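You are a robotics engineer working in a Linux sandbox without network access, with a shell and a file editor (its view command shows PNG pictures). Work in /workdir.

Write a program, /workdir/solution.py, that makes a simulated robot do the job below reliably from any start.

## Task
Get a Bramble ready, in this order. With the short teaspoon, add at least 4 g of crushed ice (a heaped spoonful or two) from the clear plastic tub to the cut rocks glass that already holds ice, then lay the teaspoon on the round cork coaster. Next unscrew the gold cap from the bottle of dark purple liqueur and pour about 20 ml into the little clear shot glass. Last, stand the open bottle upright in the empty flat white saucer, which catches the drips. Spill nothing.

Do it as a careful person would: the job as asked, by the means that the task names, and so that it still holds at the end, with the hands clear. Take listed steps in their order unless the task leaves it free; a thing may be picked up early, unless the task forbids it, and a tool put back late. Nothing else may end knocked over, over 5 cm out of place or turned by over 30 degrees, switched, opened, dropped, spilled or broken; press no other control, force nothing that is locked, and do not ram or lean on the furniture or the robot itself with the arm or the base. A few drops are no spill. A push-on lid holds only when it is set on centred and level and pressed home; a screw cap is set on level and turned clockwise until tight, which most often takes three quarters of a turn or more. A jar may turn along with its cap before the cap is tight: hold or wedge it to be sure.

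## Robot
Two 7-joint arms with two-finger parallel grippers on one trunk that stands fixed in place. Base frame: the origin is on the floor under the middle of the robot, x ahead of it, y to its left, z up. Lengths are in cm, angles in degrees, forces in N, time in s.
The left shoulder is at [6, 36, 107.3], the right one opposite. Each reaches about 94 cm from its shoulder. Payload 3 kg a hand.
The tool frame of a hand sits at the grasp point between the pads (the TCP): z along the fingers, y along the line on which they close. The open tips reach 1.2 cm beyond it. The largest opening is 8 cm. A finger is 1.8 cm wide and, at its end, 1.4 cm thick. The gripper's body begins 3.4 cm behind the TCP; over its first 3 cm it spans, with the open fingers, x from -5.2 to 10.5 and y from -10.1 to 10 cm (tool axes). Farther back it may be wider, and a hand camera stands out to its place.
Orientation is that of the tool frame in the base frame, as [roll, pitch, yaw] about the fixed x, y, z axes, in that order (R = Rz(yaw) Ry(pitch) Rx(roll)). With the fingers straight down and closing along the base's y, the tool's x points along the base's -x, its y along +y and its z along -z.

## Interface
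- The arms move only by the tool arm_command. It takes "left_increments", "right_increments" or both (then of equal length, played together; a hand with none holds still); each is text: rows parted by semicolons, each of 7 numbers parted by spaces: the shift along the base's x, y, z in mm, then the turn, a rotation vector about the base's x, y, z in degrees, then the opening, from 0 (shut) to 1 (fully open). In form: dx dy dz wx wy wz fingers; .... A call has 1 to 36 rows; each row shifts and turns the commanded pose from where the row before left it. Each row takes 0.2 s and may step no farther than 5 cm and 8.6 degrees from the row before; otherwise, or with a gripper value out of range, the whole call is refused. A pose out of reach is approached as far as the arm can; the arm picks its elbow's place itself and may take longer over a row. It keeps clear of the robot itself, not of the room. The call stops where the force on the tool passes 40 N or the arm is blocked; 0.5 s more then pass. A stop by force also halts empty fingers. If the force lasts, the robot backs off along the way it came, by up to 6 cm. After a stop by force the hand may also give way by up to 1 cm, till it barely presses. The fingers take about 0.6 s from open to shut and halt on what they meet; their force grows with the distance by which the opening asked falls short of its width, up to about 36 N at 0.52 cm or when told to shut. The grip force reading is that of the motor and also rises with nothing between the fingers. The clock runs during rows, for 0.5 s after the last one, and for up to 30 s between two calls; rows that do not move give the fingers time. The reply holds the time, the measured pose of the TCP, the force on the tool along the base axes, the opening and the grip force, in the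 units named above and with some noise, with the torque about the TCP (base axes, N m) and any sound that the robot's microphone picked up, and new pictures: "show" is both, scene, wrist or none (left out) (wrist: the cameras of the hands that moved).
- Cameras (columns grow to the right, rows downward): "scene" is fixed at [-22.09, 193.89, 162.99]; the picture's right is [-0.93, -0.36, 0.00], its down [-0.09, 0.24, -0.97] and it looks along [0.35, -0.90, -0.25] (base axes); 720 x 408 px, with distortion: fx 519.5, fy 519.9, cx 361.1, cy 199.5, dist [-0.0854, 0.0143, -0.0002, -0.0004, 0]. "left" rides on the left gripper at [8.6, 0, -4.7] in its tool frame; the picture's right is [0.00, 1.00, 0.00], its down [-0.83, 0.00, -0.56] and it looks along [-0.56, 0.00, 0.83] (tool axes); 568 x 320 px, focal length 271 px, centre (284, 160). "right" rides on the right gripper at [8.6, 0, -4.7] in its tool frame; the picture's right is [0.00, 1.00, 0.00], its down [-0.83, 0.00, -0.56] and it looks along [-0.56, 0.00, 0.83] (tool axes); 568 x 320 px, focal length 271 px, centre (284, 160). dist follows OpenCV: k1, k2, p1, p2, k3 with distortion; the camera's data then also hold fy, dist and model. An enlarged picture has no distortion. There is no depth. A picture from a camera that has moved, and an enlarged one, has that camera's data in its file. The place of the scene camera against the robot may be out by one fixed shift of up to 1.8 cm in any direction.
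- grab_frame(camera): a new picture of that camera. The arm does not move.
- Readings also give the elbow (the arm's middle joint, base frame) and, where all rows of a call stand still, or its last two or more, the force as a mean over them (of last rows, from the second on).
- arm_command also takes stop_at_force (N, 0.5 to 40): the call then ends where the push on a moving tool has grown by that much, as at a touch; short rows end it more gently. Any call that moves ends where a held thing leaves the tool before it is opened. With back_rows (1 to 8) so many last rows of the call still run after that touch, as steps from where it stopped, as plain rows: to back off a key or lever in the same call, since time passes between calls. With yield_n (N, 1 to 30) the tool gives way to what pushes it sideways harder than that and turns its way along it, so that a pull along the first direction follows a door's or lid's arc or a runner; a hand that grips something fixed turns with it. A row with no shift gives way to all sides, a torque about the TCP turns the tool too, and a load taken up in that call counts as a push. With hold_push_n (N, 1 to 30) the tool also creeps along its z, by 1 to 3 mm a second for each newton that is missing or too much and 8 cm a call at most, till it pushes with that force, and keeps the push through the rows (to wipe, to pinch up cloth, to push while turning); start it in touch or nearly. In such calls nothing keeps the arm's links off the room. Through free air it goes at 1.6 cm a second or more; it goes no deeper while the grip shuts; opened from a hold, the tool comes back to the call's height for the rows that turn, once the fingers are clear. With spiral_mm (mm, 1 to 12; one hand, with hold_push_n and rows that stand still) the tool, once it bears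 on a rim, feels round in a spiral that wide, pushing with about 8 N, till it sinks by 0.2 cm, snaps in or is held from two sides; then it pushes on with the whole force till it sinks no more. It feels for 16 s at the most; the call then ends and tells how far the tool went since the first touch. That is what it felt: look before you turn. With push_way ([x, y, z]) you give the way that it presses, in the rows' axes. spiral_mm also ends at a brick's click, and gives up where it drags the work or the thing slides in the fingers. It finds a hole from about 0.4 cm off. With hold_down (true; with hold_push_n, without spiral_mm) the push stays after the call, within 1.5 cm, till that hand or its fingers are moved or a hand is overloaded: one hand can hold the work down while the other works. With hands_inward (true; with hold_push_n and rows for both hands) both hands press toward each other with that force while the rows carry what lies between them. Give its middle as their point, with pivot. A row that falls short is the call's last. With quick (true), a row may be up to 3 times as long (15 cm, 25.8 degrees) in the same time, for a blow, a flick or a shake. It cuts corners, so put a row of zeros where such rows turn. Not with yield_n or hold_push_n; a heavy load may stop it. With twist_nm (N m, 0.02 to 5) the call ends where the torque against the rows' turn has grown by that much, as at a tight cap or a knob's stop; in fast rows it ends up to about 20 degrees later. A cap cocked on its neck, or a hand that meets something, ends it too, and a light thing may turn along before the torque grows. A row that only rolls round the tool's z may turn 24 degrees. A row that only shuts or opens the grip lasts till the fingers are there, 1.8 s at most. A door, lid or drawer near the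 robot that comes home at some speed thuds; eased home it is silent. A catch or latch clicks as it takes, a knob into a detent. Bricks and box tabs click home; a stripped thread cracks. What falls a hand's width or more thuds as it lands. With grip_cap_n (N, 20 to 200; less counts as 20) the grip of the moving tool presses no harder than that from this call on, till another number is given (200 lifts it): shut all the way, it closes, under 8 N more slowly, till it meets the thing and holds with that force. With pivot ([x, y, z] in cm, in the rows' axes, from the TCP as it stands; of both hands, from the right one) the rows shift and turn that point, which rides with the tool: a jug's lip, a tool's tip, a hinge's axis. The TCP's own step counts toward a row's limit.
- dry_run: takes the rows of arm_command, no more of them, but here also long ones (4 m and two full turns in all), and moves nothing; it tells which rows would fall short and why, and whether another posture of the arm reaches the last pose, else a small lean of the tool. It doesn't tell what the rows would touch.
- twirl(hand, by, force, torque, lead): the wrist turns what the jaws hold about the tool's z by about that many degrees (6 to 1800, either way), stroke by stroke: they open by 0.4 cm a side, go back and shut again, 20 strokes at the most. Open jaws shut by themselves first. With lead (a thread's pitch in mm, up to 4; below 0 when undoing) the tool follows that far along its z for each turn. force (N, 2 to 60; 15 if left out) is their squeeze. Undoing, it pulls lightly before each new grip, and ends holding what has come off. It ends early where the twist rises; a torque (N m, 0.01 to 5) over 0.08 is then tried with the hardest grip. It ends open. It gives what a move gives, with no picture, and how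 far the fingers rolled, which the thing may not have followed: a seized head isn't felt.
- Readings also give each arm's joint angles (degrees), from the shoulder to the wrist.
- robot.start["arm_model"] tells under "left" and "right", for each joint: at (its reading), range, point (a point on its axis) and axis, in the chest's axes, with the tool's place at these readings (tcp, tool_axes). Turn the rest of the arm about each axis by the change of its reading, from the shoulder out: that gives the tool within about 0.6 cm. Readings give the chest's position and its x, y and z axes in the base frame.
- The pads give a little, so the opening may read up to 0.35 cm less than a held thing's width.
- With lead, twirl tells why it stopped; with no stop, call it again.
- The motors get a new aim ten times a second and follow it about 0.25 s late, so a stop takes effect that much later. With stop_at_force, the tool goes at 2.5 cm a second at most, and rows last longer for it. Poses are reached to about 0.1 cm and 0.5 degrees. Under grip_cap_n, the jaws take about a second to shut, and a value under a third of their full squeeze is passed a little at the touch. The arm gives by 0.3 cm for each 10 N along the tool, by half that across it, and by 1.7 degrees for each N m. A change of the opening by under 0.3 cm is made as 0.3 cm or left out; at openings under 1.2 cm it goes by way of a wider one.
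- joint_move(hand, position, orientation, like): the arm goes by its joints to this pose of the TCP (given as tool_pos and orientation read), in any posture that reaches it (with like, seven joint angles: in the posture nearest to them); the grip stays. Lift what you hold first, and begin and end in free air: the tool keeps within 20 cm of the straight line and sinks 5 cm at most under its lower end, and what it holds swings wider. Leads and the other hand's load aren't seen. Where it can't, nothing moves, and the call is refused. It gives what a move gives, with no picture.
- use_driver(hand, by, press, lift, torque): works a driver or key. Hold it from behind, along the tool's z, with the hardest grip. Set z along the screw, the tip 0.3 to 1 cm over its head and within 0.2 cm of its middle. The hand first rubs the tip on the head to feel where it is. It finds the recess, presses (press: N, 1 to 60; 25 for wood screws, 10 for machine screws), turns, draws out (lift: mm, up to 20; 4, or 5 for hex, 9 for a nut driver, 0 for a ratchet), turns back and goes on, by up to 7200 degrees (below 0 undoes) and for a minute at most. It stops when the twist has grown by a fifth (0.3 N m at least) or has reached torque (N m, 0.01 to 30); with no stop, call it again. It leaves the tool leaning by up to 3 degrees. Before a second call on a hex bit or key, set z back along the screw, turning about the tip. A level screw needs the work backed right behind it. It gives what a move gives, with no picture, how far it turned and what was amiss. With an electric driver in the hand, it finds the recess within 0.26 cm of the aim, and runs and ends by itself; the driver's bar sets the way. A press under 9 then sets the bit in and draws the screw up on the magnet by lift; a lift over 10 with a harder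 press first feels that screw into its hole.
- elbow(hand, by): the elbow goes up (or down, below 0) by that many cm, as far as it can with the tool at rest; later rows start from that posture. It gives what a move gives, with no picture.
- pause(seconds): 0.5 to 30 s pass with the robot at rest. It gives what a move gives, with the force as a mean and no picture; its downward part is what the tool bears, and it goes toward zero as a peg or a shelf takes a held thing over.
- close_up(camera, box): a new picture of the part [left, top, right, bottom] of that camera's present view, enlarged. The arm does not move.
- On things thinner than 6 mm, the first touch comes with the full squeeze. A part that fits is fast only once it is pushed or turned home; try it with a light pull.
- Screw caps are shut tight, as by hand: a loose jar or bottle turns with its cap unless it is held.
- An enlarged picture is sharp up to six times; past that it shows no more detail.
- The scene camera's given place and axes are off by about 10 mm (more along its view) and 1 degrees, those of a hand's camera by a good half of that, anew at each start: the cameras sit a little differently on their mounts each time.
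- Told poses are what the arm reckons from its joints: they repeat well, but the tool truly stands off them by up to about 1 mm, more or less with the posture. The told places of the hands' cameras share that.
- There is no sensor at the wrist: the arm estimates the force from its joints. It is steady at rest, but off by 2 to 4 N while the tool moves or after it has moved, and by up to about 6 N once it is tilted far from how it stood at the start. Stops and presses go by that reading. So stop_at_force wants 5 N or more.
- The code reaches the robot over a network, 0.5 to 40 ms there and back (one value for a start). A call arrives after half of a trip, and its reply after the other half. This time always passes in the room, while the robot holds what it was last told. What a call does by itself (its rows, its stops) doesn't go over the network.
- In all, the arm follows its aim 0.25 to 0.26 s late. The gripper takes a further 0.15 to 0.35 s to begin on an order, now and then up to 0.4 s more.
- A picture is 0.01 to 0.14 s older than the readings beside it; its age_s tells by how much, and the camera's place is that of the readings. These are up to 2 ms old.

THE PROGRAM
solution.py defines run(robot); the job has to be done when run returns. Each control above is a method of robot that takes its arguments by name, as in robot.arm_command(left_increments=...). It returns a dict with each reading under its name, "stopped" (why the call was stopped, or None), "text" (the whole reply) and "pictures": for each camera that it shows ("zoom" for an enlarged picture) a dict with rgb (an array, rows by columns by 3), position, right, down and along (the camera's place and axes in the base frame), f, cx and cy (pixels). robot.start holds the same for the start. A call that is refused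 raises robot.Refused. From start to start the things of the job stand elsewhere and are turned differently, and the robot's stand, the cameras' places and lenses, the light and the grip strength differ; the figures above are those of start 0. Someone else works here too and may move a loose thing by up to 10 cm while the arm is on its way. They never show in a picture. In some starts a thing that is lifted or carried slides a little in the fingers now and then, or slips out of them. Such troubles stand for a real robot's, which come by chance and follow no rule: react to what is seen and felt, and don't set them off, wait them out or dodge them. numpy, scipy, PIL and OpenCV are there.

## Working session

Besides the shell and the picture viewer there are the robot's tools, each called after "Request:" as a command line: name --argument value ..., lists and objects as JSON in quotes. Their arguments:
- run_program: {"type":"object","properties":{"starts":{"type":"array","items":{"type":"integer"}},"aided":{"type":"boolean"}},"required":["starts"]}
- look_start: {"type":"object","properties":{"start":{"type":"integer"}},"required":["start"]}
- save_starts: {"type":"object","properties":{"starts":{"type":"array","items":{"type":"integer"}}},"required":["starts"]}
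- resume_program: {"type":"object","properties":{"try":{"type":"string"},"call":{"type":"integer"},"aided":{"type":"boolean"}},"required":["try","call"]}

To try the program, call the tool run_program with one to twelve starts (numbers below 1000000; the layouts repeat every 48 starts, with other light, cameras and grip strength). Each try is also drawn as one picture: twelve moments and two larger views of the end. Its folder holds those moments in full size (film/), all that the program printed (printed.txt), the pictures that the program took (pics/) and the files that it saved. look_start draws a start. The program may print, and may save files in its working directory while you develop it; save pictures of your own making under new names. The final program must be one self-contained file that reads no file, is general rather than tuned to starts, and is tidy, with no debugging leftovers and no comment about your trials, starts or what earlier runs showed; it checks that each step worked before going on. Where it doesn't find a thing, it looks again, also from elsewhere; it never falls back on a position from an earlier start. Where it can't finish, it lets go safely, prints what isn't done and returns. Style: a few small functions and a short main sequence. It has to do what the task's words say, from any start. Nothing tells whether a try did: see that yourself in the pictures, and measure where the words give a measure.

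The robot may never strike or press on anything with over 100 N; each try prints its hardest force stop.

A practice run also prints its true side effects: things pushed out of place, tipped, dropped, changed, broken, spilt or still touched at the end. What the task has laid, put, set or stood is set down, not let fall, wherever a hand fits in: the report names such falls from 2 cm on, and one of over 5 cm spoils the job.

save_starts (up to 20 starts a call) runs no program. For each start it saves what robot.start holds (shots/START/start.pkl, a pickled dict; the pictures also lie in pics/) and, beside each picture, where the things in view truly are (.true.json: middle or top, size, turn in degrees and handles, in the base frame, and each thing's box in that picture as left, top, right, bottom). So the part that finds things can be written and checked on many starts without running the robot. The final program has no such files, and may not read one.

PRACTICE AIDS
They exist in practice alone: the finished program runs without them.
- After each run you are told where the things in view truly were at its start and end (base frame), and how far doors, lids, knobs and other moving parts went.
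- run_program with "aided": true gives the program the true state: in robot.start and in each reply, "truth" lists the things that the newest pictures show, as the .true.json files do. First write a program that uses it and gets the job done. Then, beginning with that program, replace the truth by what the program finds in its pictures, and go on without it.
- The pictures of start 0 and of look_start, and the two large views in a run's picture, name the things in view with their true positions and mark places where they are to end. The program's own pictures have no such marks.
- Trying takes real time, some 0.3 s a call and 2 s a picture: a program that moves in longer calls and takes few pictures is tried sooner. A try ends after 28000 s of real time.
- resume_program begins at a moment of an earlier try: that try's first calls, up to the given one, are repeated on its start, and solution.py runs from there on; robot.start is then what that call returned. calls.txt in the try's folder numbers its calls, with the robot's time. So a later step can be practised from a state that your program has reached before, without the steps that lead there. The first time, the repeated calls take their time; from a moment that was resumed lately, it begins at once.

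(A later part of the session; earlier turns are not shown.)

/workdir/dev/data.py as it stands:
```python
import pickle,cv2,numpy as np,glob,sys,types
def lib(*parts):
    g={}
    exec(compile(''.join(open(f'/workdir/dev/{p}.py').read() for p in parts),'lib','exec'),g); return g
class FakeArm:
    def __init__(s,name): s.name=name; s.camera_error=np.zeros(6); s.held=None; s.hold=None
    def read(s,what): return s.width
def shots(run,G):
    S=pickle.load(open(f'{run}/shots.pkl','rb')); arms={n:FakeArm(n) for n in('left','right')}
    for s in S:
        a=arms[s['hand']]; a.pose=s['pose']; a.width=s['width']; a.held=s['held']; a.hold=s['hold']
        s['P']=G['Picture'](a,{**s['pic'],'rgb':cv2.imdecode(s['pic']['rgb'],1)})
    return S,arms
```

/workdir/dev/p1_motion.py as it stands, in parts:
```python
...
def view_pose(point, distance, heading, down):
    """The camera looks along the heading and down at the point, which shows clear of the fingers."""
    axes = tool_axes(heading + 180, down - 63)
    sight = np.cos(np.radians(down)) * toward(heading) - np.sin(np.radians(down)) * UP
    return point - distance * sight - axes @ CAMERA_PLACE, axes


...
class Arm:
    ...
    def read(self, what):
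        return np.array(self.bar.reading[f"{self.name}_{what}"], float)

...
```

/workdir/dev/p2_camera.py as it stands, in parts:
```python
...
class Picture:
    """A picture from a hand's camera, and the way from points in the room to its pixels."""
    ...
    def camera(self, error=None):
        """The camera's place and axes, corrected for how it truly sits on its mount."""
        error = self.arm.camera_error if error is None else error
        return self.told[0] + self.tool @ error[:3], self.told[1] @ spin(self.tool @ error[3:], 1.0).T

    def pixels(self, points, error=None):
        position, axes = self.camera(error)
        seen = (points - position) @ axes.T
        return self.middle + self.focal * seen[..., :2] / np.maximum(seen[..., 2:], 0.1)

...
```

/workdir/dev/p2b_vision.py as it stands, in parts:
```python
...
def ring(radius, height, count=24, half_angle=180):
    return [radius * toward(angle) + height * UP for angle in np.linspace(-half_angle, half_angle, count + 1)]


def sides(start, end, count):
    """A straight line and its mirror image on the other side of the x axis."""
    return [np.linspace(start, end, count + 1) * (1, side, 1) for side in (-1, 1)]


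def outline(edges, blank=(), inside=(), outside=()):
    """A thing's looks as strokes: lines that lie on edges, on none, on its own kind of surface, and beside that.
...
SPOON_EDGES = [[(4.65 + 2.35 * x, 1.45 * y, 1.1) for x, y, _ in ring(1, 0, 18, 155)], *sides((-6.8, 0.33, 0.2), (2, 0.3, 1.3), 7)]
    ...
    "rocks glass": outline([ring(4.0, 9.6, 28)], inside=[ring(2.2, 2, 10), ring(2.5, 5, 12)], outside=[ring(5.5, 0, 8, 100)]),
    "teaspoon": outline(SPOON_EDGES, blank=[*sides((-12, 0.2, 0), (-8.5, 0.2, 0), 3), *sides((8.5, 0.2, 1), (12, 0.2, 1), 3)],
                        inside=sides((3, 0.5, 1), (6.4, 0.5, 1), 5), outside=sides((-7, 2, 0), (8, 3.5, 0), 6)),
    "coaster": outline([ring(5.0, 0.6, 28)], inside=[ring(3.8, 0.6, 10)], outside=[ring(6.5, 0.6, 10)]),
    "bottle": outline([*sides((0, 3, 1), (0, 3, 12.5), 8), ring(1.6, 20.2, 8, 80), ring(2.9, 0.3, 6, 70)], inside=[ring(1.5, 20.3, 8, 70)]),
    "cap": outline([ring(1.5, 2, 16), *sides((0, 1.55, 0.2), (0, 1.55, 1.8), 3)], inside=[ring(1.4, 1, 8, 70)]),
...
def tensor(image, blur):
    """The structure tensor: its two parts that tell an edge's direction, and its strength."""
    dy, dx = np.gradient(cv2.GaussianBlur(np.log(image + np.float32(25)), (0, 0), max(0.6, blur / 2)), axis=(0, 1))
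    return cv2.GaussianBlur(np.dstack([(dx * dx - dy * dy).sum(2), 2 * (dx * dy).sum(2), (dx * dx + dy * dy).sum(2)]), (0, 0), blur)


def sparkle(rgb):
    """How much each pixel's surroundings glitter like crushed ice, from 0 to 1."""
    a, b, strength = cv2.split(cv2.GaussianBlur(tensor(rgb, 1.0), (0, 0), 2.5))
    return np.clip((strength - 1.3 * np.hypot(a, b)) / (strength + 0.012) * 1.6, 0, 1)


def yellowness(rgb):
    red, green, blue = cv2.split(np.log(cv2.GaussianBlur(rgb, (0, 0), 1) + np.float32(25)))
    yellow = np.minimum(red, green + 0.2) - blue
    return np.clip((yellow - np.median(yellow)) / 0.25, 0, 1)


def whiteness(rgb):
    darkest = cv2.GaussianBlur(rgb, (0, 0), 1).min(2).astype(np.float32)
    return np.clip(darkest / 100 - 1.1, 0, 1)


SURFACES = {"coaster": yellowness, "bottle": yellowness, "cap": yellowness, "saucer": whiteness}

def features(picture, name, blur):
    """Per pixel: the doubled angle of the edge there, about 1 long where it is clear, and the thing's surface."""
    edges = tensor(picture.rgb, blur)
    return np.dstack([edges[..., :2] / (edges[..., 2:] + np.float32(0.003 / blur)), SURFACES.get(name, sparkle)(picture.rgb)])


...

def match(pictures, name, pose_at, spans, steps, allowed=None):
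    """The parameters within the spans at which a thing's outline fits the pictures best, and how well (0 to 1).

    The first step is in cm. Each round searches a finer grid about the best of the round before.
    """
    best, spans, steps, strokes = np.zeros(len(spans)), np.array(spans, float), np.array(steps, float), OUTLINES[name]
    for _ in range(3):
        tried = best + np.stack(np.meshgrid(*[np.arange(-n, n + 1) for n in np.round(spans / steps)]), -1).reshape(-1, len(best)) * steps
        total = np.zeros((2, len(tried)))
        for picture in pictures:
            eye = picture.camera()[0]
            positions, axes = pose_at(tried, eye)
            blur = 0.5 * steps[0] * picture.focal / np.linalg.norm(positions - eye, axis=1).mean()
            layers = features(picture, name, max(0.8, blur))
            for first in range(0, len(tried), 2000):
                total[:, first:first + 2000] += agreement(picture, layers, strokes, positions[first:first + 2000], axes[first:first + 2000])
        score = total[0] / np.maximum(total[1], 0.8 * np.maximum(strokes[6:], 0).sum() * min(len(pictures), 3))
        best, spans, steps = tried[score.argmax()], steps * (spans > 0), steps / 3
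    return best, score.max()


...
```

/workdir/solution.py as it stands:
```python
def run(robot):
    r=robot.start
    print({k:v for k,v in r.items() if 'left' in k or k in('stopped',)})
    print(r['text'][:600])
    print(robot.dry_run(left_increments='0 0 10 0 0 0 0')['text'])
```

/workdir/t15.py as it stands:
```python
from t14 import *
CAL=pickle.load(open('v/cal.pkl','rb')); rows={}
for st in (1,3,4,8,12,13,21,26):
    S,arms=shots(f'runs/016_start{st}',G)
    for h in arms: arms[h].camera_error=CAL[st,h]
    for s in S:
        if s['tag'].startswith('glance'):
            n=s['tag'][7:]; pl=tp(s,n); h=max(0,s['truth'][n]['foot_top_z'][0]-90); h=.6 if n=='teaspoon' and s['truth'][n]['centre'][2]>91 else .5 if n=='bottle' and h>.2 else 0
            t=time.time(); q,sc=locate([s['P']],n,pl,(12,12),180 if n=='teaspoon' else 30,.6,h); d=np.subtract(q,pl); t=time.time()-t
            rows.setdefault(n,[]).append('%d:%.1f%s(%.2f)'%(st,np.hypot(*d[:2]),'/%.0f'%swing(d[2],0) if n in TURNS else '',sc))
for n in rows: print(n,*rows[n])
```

View /workdir/v/a.png

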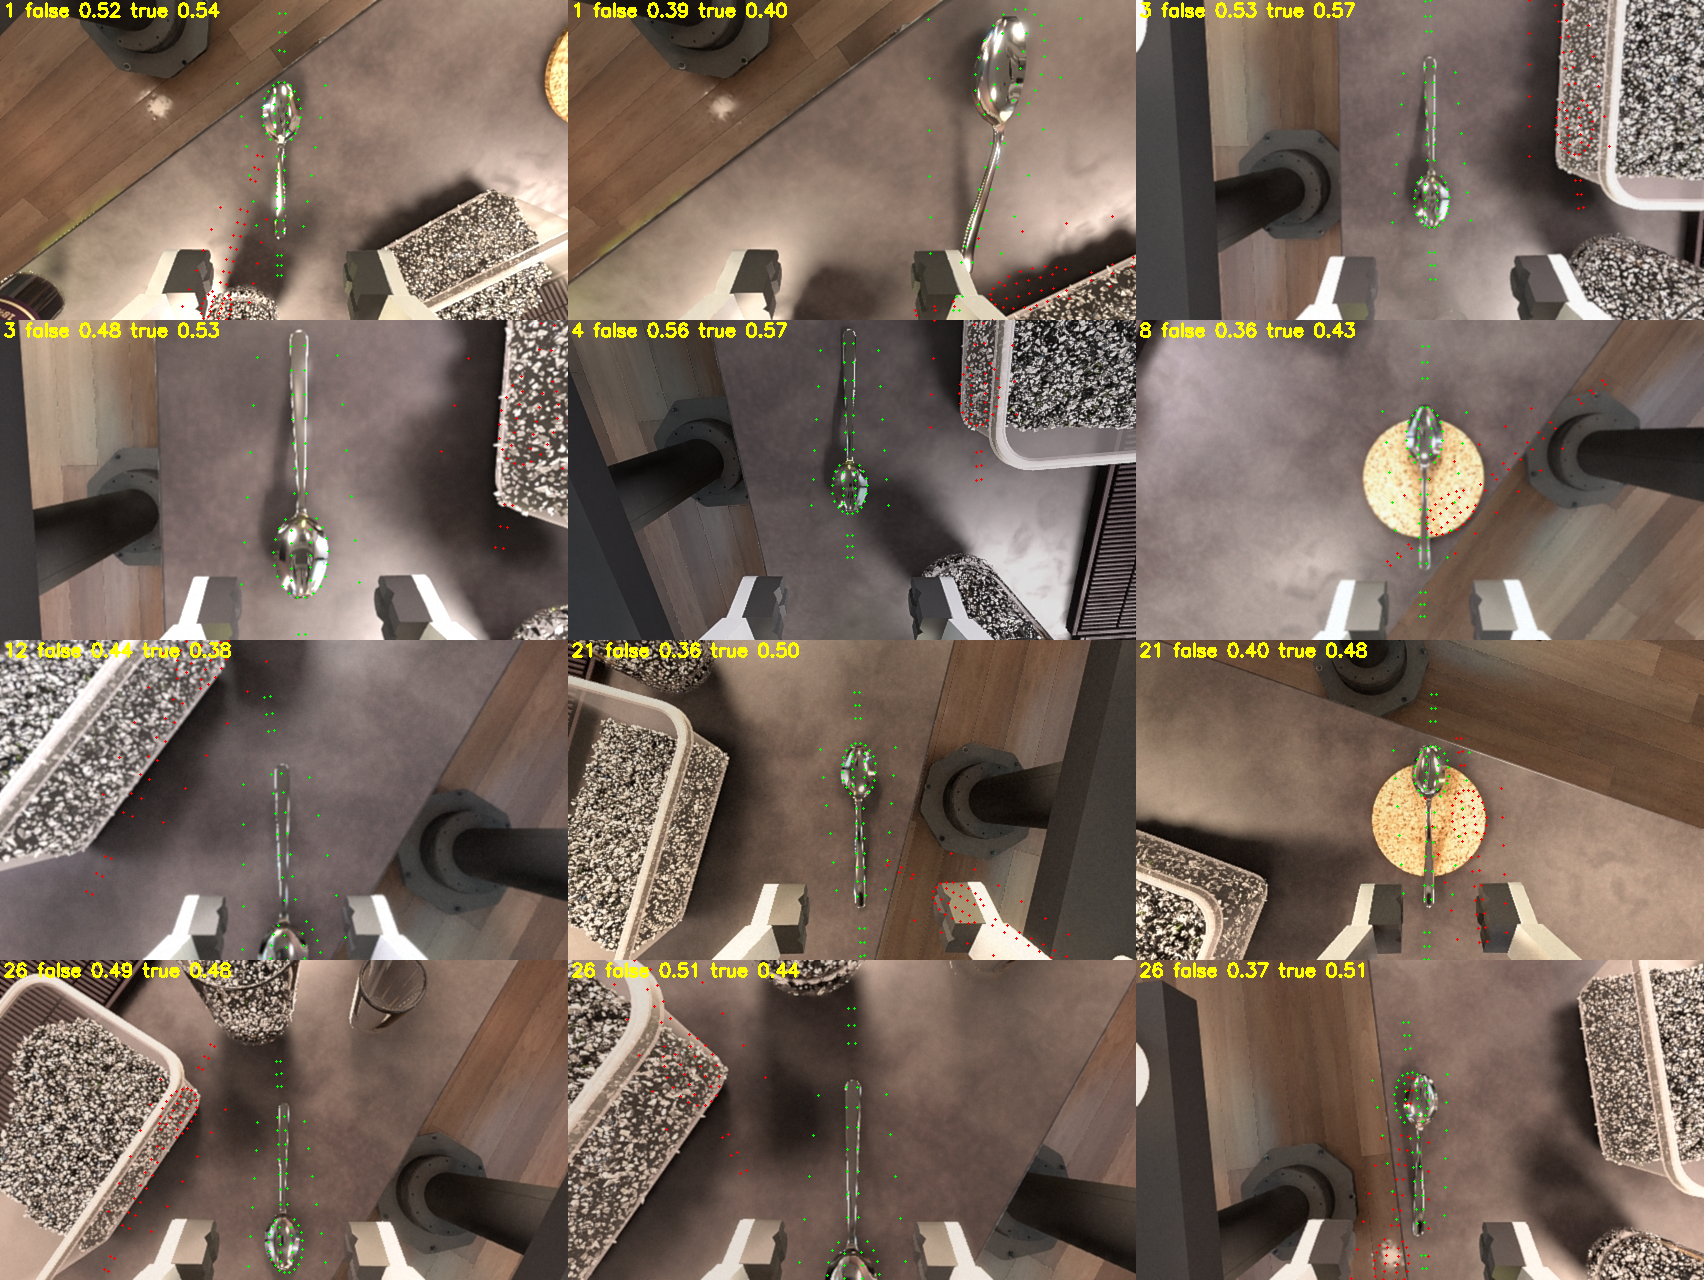

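```bash
cd /workdir && python3 - <<'E'
p=open('dev/p2b_vision.py').read()
def sub(a,b):
    global p
    assert a in p,a
    p=p.replace(a,b)
i=p.index('    "teaspoon": outline'); j=p.index('    "coaster": outline')
p=p[:i]+'''    "teaspoon": outline(SPOON_EDGES, inside=[*sides((3, 0.4, 1), (6.6, 0.6, 1), 5), np.linspace((-6.8, 0, 0.2), (2.5, 0, 1.3), 11)],
                        outside=[*sides((-9, 1.2, 0), (1, 1.9, 1), 6), [(4.65 + 4 * x, 3 * y, 1) for x, y, _ in ring(1, 0, 12, 125)]] * 2),
'''+p[j:]
sub("*sides((0, 3, 1), (0, 3, 12.5), 8)","*sides((0.6, 2.93, 1), (0.6, 2.93, 13), 9)")
sub("def sparkle(rgb):","def sparkle(rgb, _):")
sub("def yellowness(rgb):",'''def busyness(rgb, blur):
    strength = cv2.GaussianBlur(tensor(rgb, 0.8)[..., 2], (0, 0), blur)
    return strength / (strength + 0.008)


def yellowness(rgb, _):''')
sub("def whiteness(rgb):","def whiteness(rgb, _):")
sub('SURFACES = {"coaster"','SURFACES = {"teaspoon": busyness, "coaster"')
sub("(picture.rgb)])","(picture.rgb, blur)])")
sub('''    best, spans, steps, strokes = np.zeros(len(spans)), np.array(spans, float)''','''    best, spans, steps, strokes = np.zeros((1, len(spans))), np.array(spans, float)''')
sub('''    for _ in range(3):
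        tried = best + np.stack(np.meshgrid(*[np.arange(-n, n + 1) for n in np.round(spans / steps)]), -1).reshape(-1, len(best)) * steps
''','''    for keep in (30, 2, 1):
        offsets = np.stack(np.meshgrid(*[np.arange(-n, n + 1) for n in np.round(spans / steps)]), -1).reshape(-1, 1, len(steps))
        tried = (best + offsets * steps).reshape(-1, len(steps))
''')
sub('''        best, spans, steps = tried[score.argmax()], steps * (spans > 0), steps / 3
    return best, score.max()''','''        best, spans, steps = tried[np.argsort(-score)[:keep]], 0.67 * steps * (spans > 0), steps / 3
    return best[0], score.max()''')
sub(", allowed=None","")
open('dev/p2b_vision.py','w').write(p)
E
export OMP_NUM_THREADS=1 OPENBLAS_NUM_THREADS=1; python3 t15.py | grep -E "^(teasp|bottle)"
cat > t17.py <<'E'
from t10 import *
rng=np.random.default_rng(0)
marks=np.array([[24,0,8.6],[12,12,.6],[10,-58,1.7],[16,-42,22.6],[13,-30,6]])+[0,0,90]
def design(views):
    pics=[]
    for hand,(al,dp,d,h,down) in views:
        a=FakeArm(hand); a.pose=view_pose(np.array([dp,-al,90.]),d,h,down); p,R=a.pose; C=CAMERA_AXES@R.T
        pics.append(Picture(a,dict(rgb=None,f=271,cx=284,cy=160,position=p+R@CAMERA_PLACE,right=C[0],down=C[1],along=C[2])))
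    obs=[(P,i) for P in pics for i,m in enumerate(marks) if 25<P.pixels(m)[0]<543 and 20<P.pixels(m)[1]<250 and np.linalg.norm(m-P.camera()[0])<75]
    f=lambda v:np.concatenate([P.pixels(marks[i]+[*v[12+2*i:14+2*i],0],v[6*P.arm.name:6*P.arm.name+6])/.5 for P,i in obs]+[v[:12]/.5])
    J=np.array([(f(1e-3*e)-f(0*e))/1e-3 for e in np.eye(22)]).T; Cv=np.linalg.inv(J.T@J); out=[]
    for h in(0,1):
        for d in(15,30):
            x=CAMERA_AXES[2]*d; M=np.hstack([np.eye(3),-np.radians(np.cross(np.eye(3),x))]); out.append(np.sqrt(np.diag(M@Cv[6*h:6*h+6,6*h:6*h+6]@M.T)))
    return len(obs),*out
st=[(0,(10,14,58,0,63)),(1,(50,14,58,0,63))]
print(design(st+[(0,(28,14,42,-35,62)),(0,(10,14,42,0,62)),(0,(-8,14,42,35,62)),(1,(28,14,42,35,62)),(1,(48,14,42,0,62)),(1,(68,14,42,-35,62))]))
print(design(st+[(0,(10,14,42,h,62)) for h in(-75,0,75)]+[(1,(50,14,42,h,62)) for h in(-75,0,75)]))
print(design(st+[(0,(8,14,d,h,dn)) for d,h,dn in((42,-85,62),(36,0,62),(42,85,62))]+[(1,(48,14,d,h,dn)) for d,h,dn in((45,-85,62),(40,0,62),(45,85,62))]))
print(design(st+[(0,(8,14,d,h,dn)) for d,h,dn in((42,-85,62),(50,0,40),(42,85,62))]+[(1,(48,14,d,h,dn)) for d,h,dn in((45,-85,62),(50,0,40),(45,85,62))]))
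print(design(st+[(0,(8,14,d,h,dn)) for d,h,dn in((42,-85,62),(42,0,62),(42,85,62),(36,180,85))]+[(1,(48,14,d,h,dn)) for d,h,dn in((45,-85,62),(42,0,62),(45,85,62),(40,180,85))]))
E
python3 t17.py
```

```text
teaspoon 1:0.1/0(0.61) 1:0.2/3(0.52) 1:0.2/1(0.57) 1:0.3/1(0.57) 1:0.1/4(0.52) 1:0.2/2(0.59) 3:0.3/1(0.62) 3:0.1/1(0.58) 3:0.1/1(0.58) 3:0.2/1(0.54) 3:0.2/1(0.43) 4:0.4/3(0.58) 4:0.1/1(0.57) 4:0.1/1(0.66) 4:0.2/0(0.71) 8:0.7/1(0.55) 8:0.8/1(0.58) 8:0.6/1(0.47) 12:0.3/2(0.58) 12:0.7/1(0.51) 12:0.2/4(0.52) 12:0.4/2(0.53) 12:12.6/139(0.31) 13:0.1/1(0.60) 13:0.2/0(0.57) 21:0.4/1(0.58) 21:0.4/1(0.67) 21:12.1/114(0.29) 26:0.6/2(0.59) 26:0.7/1(0.49) 26:0.6/4(0.48) 26:0.3/0(0.55)
bottle 3:1.1(0.64) 3:0.7(0.64) 3:0.5(0.50) 3:0.4(0.44) 3:0.7(0.81) 8:0.9(0.63) 8:0.9(0.54) 8:0.7(0.36) 8:14.2(0.36) 12:0.3(0.78) 12:0.4(0.79) 12:1.7(0.50) 12:0.9(0.43) 21:0.8(0.70) 21:0.7(0.65) 21:0.3(0.44) 21:10.8(0.43)
(22, array([0.09, 0.13, 0.11]), array([0.07, 0.13, 0.1 ]), array([0.09, 0.16, 0.1 ]), array([0.08, 0.14, 0.1 ]))
(21, array([0.12, 0.09, 0.13]), array([0.1 , 0.06, 0.12]), array([0.11, 0.08, 0.12]), array([0.09, 0.04, 0.12]))
(21, array([0.09, 0.07, 0.1 ]), array([0.08, 0.05, 0.09]), array([0.11, 0.08, 0.11]), array([0.09, 0.05, 0.12]))
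(22, array([0.11, 0.1 , 0.13]), array([0.09, 0.06, 0.12]), array([0.12, 0.07, 0.12]), array([0.1 , 0.04, 0.12]))
(27, array([0.07, 0.06, 0.07]), array([0.05, 0.03, 0.07]), array([0.09, 0.05, 0.09]), array([0.07, 0.02, 0.09]))
```

```bash
cd /workdir; ls dev; cat build_aided.sh; cat dev/p1_motion.py
```

```text
base0.py
base1.py
data.py
devrun.py
e1.py
e2.py
e3.py
e4.py
e5.py
e6.py
e7.py
e8.py
e9.py
io_.py
kin.py
mock.py
p1_motion.py
p2_camera.py
p2b_vision.py
p3_job.py
stub.py
stub_vision.py
trace.py
cat dev/p1_motion.py dev/p2_camera.py dev/trace.py dev/stub.py dev/stub_vision.py dev/p3_job.py dev/devrun.py > solution.py
"""Get a Bramble ready: spoon ice into the rocks glass, then pour a shot of liqueur.

Lengths are in cm and angles in degrees, in the base frame. A pose is (position, axes),
a path is a list of poses, and a thing's place on the counter is (x, y, yaw).
"""
from contextlib import suppress
from itertools import combinations, product

import cv2
import numpy as np
from scipy.optimize import least_squares
from scipy.spatial.distance import cdist
from scipy.spatial.transform import Rotation

COUNTER = 90.0
TRAVEL_HEIGHT = 33.0
UP = np.array([0.0, 0.0, 1.0])

# Half length, half width, corner radius and height of each thing.
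SHAPES = {
    "tub": (8.9, 6.3, 2.3, 8.6),
    "rocks glass": (4.1, 4.1, 4.1, 9.6),
    "teaspoon": (7.0, 1.45, 1.45, 1.4),
    "coaster": (5.0, 5.0, 5.0, 0.6),
    "bottle": (3.0, 3.0, 3.0, 22.6),
    "shot glass": (2.5, 2.5, 2.5, 6.0),
    "saucer": (6.8, 6.8, 6.8, 1.8),
    "cap": (1.55, 1.55, 1.55, 2.0),
}

# The hand camera's place and its right, down and along axes, in the tool frame.
CAMERA_PLACE = np.array([8.6, 0.0, -4.7])
CAMERA_AXES = np.array([[0.0, 1.0, 0.0], [-0.827, 0.0, -0.562], [-0.562, 0.0, 0.827]])

# Balls (x, y, z, radius) in the tool frame that cover the gripper's body, camera and wrist.
HAND_BALLS = np.array(
    [(x, y, -4.5, 1.0) for x in (-0.9, 0.9) for y in np.linspace(-9.2, 9.2, 9)]
    + [(0, y, -7.6, 3.2 - abs(y) / 12) for y in np.linspace(-7.8, 7.8, 7)]
    + [(-3.6, 0, -5.6, 2.0), (8.4, 0, -5.6, 2.1), (5, 0, -7.5, 1.2), (5, 5, -13, 2.8)]
    + [(0, 0, z, 5.2) for z in (-13, -17, -21, -25)])
NO_BALLS = np.zeros((0, 4))

# Balls that cover what is carried, about the middle of its foot.
LOAD_BALLS = {
    "teaspoon": np.array([(5.6, 0, 1.2, 1.3), (3.7, 0, 1.2, 1.3)] + [(x, 0, 1.1 + x / 8, 0.5) for x in range(-7, 3)]),
    "bottle": np.array([(0, 0, z, 3.0) for z in (3, 5.5, 8, 10.5, 12.5)] + [(0, 0, z, 1.45) for z in (17, 19, 21)]
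                       + [(2.2 * np.cos(a), 2.2 * np.sin(a), 0.8, 0.9) for a in np.arange(8) * np.pi / 4]),
    "cap": np.array([(0, 0, 1.0, 1.6)]),
}

# Elbow-up postures from which the inverse kinematics sets out, one for each way of the wrist.
POSTURES = np.array([(0, 10, 0, 100, j5, 70, j7) for j5 in (-100, 0, 100) for j7 in (-150, -45, 60)], float)


class Setback(Exception):
    """A step did not go as it should."""


# ---------------------------------------------------------------- geometry

def spin(axis, angle):
    return Rotation.from_rotvec(np.multiply.outer(angle, np.asarray(axis, float)), degrees=True).as_matrix()


def toward(heading):
    return np.array([np.cos(np.radians(heading)), np.sin(np.radians(heading)), 0.0])


def bearing(vector):
    return np.degrees(np.arctan2(vector[1], vector[0]))


def swing(a, b):
    """The smaller angle between two headings."""
    return abs((a - b + 180) % 360 - 180)


def over(place, height=0.0):
    return np.array([place[0], place[1], COUNTER + height])


def apart(a, b):
    return np.hypot(a[0] - b[0], a[1] - b[1])


def raised(pose, by):
    return pose[0] + by * UP, pose[1]


def placed(balls, position, axes):
    """Balls given in a frame's own axes, for one or many poses of that frame."""
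    centres = position[..., None, :] + balls[:, :3] @ np.swapaxes(axes, -1, -2)
    return np.concatenate([centres, np.broadcast_to(balls[:, 3:], (*centres.shape[:-1], 1))], -1)


def tool_axes(heading, lean):
    """The camera's side faces the heading; the fingers swing that way from straight down by lean."""
    return spin(UP, heading) @ spin((0, 1, 0), -lean) @ np.diag([1.0, -1.0, -1.0])


def view_pose(point, distance, heading, down):
    """The camera looks along the heading and down at the point, which shows clear of the fingers."""
    axes = tool_axes(heading + 180, down - 63)
    sight = np.cos(np.radians(down)) * toward(heading) - np.sin(np.radians(down)) * UP
    return point - distance * sight - axes @ CAMERA_PLACE, axes


def gaps(balls, blocks):
    """The distance from each ball to the nearest block. The tub counts by its sloping wall only."""
    least = np.full(balls.shape[:-1], 99.0)
    for name, (x, y, yaw), (length, width, corner, height) in blocks:
        local = np.abs((balls[..., :2] - (x, y)) @ spin(UP, yaw)[:2, :2]) - (length - corner, width - corner)
        side = np.linalg.norm(np.maximum(local, 0), axis=-1) + np.minimum(local.max(-1), 0) - corner
        top = balls[..., 2] - COUNTER - height
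        if name == "tub":
            side = np.maximum(side, -side - 0.8 + 0.1 * np.minimum(top, 0))
        gap = np.hypot(np.maximum(side, 0), np.maximum(top, 0)) + np.minimum(np.maximum(side, top), 0)
        least = np.minimum(least, gap - balls[..., 3])
    return least


# ---------------------------------------------------------------- the arms

class Linkage:
    """Kinematics of one arm, for many postures at once."""

    def __init__(self, start, name):
        model, chest = start["arm_model"][name], np.array(start["chest axes"])
        self.zero = np.array(model["at"])
        self.low, self.high = np.array(model["range"]).T
        self.points = np.array(model["point"]) @ chest + start["chest position"]
        self.axes = np.array(model["axis"]) @ chest
        self.tcp = np.array(model["tcp"]) @ chest + start["chest position"]
        self.tool = Rotation.from_matrix((np.array(model["tool_axes"]) @ chest).T).as_matrix()

    def forward(self, q):
        """The tool's position and axes, the joints' points, and the Jacobian (30 cm weigh as a radian)."""
        turn, shift, points, axes = np.tile(np.eye(3), (len(q), 1, 1)), np.zeros((len(q), 3)), [], []
        for j in range(7):
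            points.append(turn @ self.points[j] + shift)
            axes.append(turn @ self.axes[j])
            turn = turn @ spin(self.axes[j], q[:, j] - self.zero[j])
            shift = points[j] - turn @ self.points[j]
        tcp, points, axes = turn @ self.tcp + shift, np.stack(points, 1), np.stack(axes, 1)
        jacobian = np.concatenate([np.cross(axes, tcp[:, None] - points) / 30, axes], 2).transpose(0, 2, 1)
        return tcp, turn @ self.tool, points, jacobian

    def solve(self, q, position, axes, rounds, power):
        """The postures near q that reach the poses, and whether they do.

        The elbow gives way to keep the joints from their limits: only near them if the power is high.
        """
        for left in range(rounds, -1, -1):
            tcp, tool, _, jacobian = self.forward(q)
            twist = Rotation.from_matrix(axes @ tool.transpose(0, 2, 1)).as_rotvec()
            error = np.concatenate([(position - tcp) / 30, twist], 1)[..., None]
            if left == 0:
                return q, np.linalg.norm(error[..., 0], axis=1) < 0.01
            drift = -0.3 * (left > 2) * ((2 * q - self.low - self.high) / (self.high - self.low))[..., None] ** power
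            back = jacobian.transpose(0, 2, 1)
            step = (drift + back @ np.linalg.solve(jacobian @ back + 0.002 * np.eye(6), error - jacobian @ drift))[..., 0]
            step /= np.maximum(1, np.abs(step).max(1, keepdims=True) / 0.4)
            q = np.clip(q + np.degrees(step), self.low, self.high)


class Arm:
    """One arm with its gripper and camera."""

    def __init__(self, bar, name):
        self.bar, self.name = bar, name
        self.linkage = Linkage(bar.robot.start, name)
        self.shoulder = self.linkage.points[0]
        self.opening = 1.0
        self.held, self.hold = None, None
        self.camera_error = np.zeros(6)

    def read(self, what):
        return np.array(self.bar.reading[f"{self.name}_{what}"], float)

    @property
    def other(self):
        return next(arm for arm in self.bar.arms if arm is not self)

    @property
    def pose(self):
        return self.read("tool_pos"), Rotation.from_euler("xyz", self.read("orientation"), degrees=True).as_matrix()

    @property
    def load_pose(self):
        position, axes = self.pose
        return position + axes @ self.hold[0], axes @ self.hold[1]

    def note_load(self, name, position, axes):
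        """Record that the hand holds this thing, which has this pose now."""
        tcp, tool = self.pose
        self.held, self.hold = name, (tool.T @ (position - tcp), tool.T @ axes)
        self.bar.places.pop(name, None)

    def carrying(self, position, axes, point=(0, 0, 0)):
        """The tool's pose that gives the load these axes and brings a point of it to the position."""
        tool = axes @ self.hold[1].T
        return position - axes @ point - tool @ self.hold[0], tool

    def aloft(self, pose):
        """A pose at travelling height over this one, drawn in if it is far from the shoulder."""
        position, axes = pose
        wrist = position - 20 * axes[:, 2]
        inward = max(0.0, apart(wrist, self.shoulder) - 64) * toward(bearing(self.shoulder - wrist))
        return over(position + inward, max(TRAVEL_HEIGHT, position[2] - COUNTER)), axes

    def riding(self):
        """Balls in the tool frame that cover the hand, the fingers and the load, in that order."""
        half = self.read("width") / 2
        fingers = [(0, side * (half + r - 0.3), z, r) for side in (-1, 1) for z, r in ((0.2, 1.0), (-2.0, 1.4))]
        return np.concatenate([HAND_BALLS, fingers, placed(LOAD_BALLS[self.held], *self.hold) if self.held else NO_BALLS])

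    def balls(self, q=None):
        """Balls that cover the forearm and all that rides on it, in these postures or the present one."""
        tcp, tool, points, jacobian = self.linkage.forward(self.read("joint angles")[None] if q is None else q)
        wrist, elbow = points[:, 5], points[:, 3]
        centres = np.stack([wrist + 8 * jacobian[:, 3:, 5]] + [wrist + t * (elbow - wrist) for t in np.linspace(0, 1, 5)], 1)
        forearm = np.dstack([centres, np.broadcast_to((5, 6, 7.5, 7.5, 7, 7), centres.shape[:2])])
        return np.concatenate([forearm, placed(self.riding(), tcp, tool)], 1)

    def strain(self, q, blocks, others):
        """How near postures come to a collision, a joint's limit or a singularity; inf if too near."""
        balls = self.balls(q)
        body = balls[:, :6 + len(HAND_BALLS)]
        room = np.minimum(gaps(balls, blocks).min(1), (body[..., 2] - body[..., 3]).min(1) - COUNTER)
        elbowroom = (cdist(balls[..., :3].reshape(-1, 3), others[:, :3]) - others[:, 3]).min(1).reshape(len(q), -1)
        play = np.minimum(q - self.linkage.low, self.linkage.high - q).min(1)
        jacobian = self.linkage.forward(q)[3]
        agility = np.sqrt(np.abs(np.linalg.eigvalsh(jacobian @ jacobian.transpose(0, 2, 1))[:, 0]))
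        ease = np.stack([room / 2.5, (elbowroom - balls[..., 3]).min(1) / 8, play / 30, agility / 0.3])
        return np.where(ease.min(0) > 0.12, (np.maximum(1 - ease, 0) ** 2).sum(0) + (q[:, 2] / 80) ** 4, np.inf)

    def rehearse(self, positions, axes, cost, jump, blocks, others):
        """Follow paths in thought: the cheapest one's index and its postures, or None if all fail."""
        here = self.read("joint angles")
        seeds = np.vstack([here, POSTURES]) if jump else here[None]
        index, q = np.repeat(np.arange(len(cost)), len(seeds)), np.tile(seeds, (len(cost), 1))
        cost = cost[index]
        if jump:
            q, reached = self.linkage.solve(q, positions[index, 0], axes[index, 0], 22, power=3)
            cost = cost + np.where(reached, np.abs(q - here).sum(1) / 1500 + (q[:, 2] / 150) ** 2, np.inf)
            for share in np.linspace(1, 0.125, 8):
                cost = cost + (0.5 if share == 1 else 0.05) * self.strain(here + share * (q - here), blocks, others)
        trail = q[:, None]
        for k in range(1, positions.shape[1]):
            shift = positions[:, k] - positions[:, k - 1]
            twist = Rotation.from_matrix(axes[:, k] @ axes[:, k - 1].transpose(0, 2, 1)).as_rotvec()
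            steps = int(max(np.linalg.norm(shift, axis=1).max() / 4, np.linalg.norm(twist, axis=1).max() / 0.3)) + 1
            for share in np.arange(1, steps + 1) / steps:
                clear = np.isfinite(cost)
                index, q, cost, trail = index[clear], q[clear], cost[clear], trail[clear]
                if not len(q):
                    return None
                turned = Rotation.from_rotvec(share * twist[index]).as_matrix() @ axes[index, k - 1]
                q, reached = self.linkage.solve(q, positions[index, k - 1] + share * shift[index], turned, 5, power=7)
                cost = cost + np.where(reached, self.strain(q, blocks, others), np.inf) * 2 / steps / positions.shape[1]
            trail = np.concatenate([trail, q[:, None]], 1)
        best = np.argmin(cost)
        return (index[best], trail[best]) if np.isfinite(cost[best]) else None

    def plan(self, paths, dislike=0.0, skip=(), jump=True, others=None):
        """Choose an easy, clear path of little dislike: its index and the postures along it, or None.

        With jump the arm goes by its joints to a pose above the path, else in a straight line.
        """
        if not paths:
            return None
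        blocks, others = self.bar.blocks(skip), self.other.balls()[0] if others is None else others
        paths = [[self.aloft(path[0]) if jump else self.pose] + path for path in paths]
        positions, axes = (np.array([[pose[part] for pose in path] for path in paths]) for part in (0, 1))
        room = gaps(placed(self.riding(), positions[:, 1:], axes[:, 1:]), blocks).min((1, 2))
        dislike = np.where(room > 0.3, dislike + np.maximum(0, 1 - room / 2.5) ** 2, np.inf)
        order, batch = np.argsort(dislike)[:np.isfinite(dislike).sum()], 50 if jump else 400
        for first in range(0, len(order), batch):
            some = order[first:first + batch]
            found = self.rehearse(positions[some], axes[some], dislike[some], jump, blocks, others)
            if found:
                return some[found[0]], found[1]
        return None

    def act(self, control, **arguments):
        """Use one of the robot's controls; returns why it stopped early, if it did."""
        self.bar.reading = getattr(self.bar.robot, control)(**arguments)
        return self.bar.reading["stopped"]

    def increments(self, rows):
        text = "; ".join(" ".join(f"{value:.3f}" for value in (*row, self.opening)) for row in rows)
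        return {f"{self.name}_increments": text}

    def legs(self, path):
        """The shift (mm) and turn that lead from the present pose to each pose of the path in turn."""
        return [np.r_[10 * (to[0] - at[0]), Rotation.from_matrix(to[1] @ at[1].T).as_rotvec(degrees=True)]
                for at, to in zip([self.pose] + path, path)]

    def can_follow(self, path):
        return "row " not in str(self.bar.robot.dry_run(**self.increments(self.legs(path))).get(f"{self.name} hand would fall short"))

    def play(self, rows, **stops):
        for first in range(0, len(rows), 36):
            if self.act("arm_command", **self.increments(rows[first:first + 36]), **stops):
                return self.bar.reading["stopped"]
        return None

    def follow(self, path, pace=4.0, **stops):
        """Go through the poses in straight lines, by pace cm a row at the most."""
        rows, (position, axes) = [], path[-1]
        for leg in self.legs(path):
            count = int(max(np.linalg.norm(leg[:3]) / 10 / pace, np.linalg.norm(leg[3:]) / min(8, 2 + 2 * pace))) + 1
            rows += [leg / count] * count
        stopped = self.play(rows, **stops)
        if stopped or np.linalg.norm(self.pose[0] - position) > 0.8 or np.trace(axes @ self.pose[1].T) < 2.997:
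            raise Setback(f"the {self.name} arm did not get there: {stopped or 'it fell short'}")

    def grip(self, opening):
        self.opening = opening
        self.play([np.zeros(6)])

    def rise(self):
        if self.pose[0][2] < COUNTER + TRAVEL_HEIGHT - 3:
            paths = [[raised(self.pose, lift), self.aloft(self.pose)] for lift in (1, 6, 12)]
            self.follow(paths[next(self.straight_way(paths), [-1])[0]])

    def reach(self, paths, dislike=0.0, skip=(), others=None):
        """Swing over to the first pose of the easiest clear path, and return that path's index."""
        self.rise()
        dislike = np.zeros(len(paths)) + dislike
        while plan := self.plan(paths, dislike, skip, True, others):
            index, trail = plan
            position, axes = self.aloft(paths[index][0])
            with suppress(self.bar.robot.Refused):
                self.act("joint_move", hand=self.name, position=position.tolist(), like=trail[0].tolist(),
                         orientation=Rotation.from_matrix(axes).as_euler("xyz", degrees=True).tolist())
                if self.can_follow(paths[index]):
                    self.follow(paths[index][:1])
                    return index
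            dislike[index] = np.inf
        raise Setback(f"the {self.name} arm has no clear way")

    def straight_way(self, paths, dislike=0.0, skip=()):
        """The clear paths that the arm can follow from where it is, as plans, the easiest first."""
        dislike = np.zeros(len(paths)) + dislike
        while plan := self.plan(paths, dislike, skip, jump=False):
            if self.can_follow(paths[plan[0]]):
                yield plan
            dislike[plan[0]] = np.inf

    def glide(self, paths, dislike=0.0, skip=()):
        """Carry a load gently through the first two poses of the easiest clear path; return its index."""
        for index, _ in self.straight_way(paths, dislike, skip):
            self.follow(paths[index][:2], pace=1.7)
            return index
        raise Setback(f"the {self.name} arm has no clear way")

    def park(self):
        """Wait high up on the arm's own side."""
        side = np.sign(self.shoulder[1])
        headings = side * np.array([35, 55, 15])
        self.reach([[(over(self.shoulder + 42 * toward(h), 42), tool_axes(h + 180, 0))] for h in headings], [0, 0.3, 0.6])


class Bar:
    """The robot, and what it knows of the counter."""

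    def __init__(self, robot):
        self.robot, self.reading = robot, robot.start
        self.arms = [Arm(self, "left"), Arm(self, "right")]
        self.places = {}
        self.edge, self.clutter = None, []
        self.ice_sites, self.ice_added, self.uncapped, self.poured = [], 0.0, False, 0.0

    def blocks(self, skip=()):
        return self.clutter + [(name, place, SHAPES[name]) for name, place in self.places.items() if name not in skip]

    def arm_for(self, name, point):
        """The arm that holds the thing, else the one nearer to the point."""
        return min(self.arms, key=lambda arm: (arm.held != name, apart(arm.shoulder, point)))

    def spot(self, along, depth):
        """The point so far to the right along the counter's front edge, and so far in from it."""
        return over(self.edge) + along * toward(self.edge[2] - 90) + depth * toward(self.edge[2])

    def along_and_depth(self, point):
        return [(over(point) - over(self.edge)) @ toward(self.edge[2] + turn) for turn in (-90, 0)]

    def fence(self, left, right):
        """Keep out of the bar tools at the back of the counter and whatever stands beyond these ends."""
        walls = [(0, 31 + 200, 1.0), (0, 34 + 200, 10.0), (0, 37 + 200, 19.0), (0, 52 + 200, 60.0),
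                 (left - 200, 200, 7.0), (right + 200, 200, 2.5), (right + 203, 200, 7.0), (right + 200, 22 + 200, 16.0)]
        self.clutter = [("clutter", (*self.spot(along, depth)[:2], self.edge[2]), (200, 200, 0, height))
                        for along, depth, height in walls]

    def free_spots(self, near, radius, margin):
        """Points on the open counter near a point, with this much room all round."""
        along, _ = self.along_and_depth(near)
        spots = np.array([self.spot(along + a, d) for a, d in product(np.arange(-radius, radius, 3), np.arange(margin + 1, 30, 3))])
        room = gaps(np.column_stack([spots, np.zeros(len(spots))]), [(n.upper(), p, s) for n, p, s in self.blocks()])
        return list(spots[room > margin])
```

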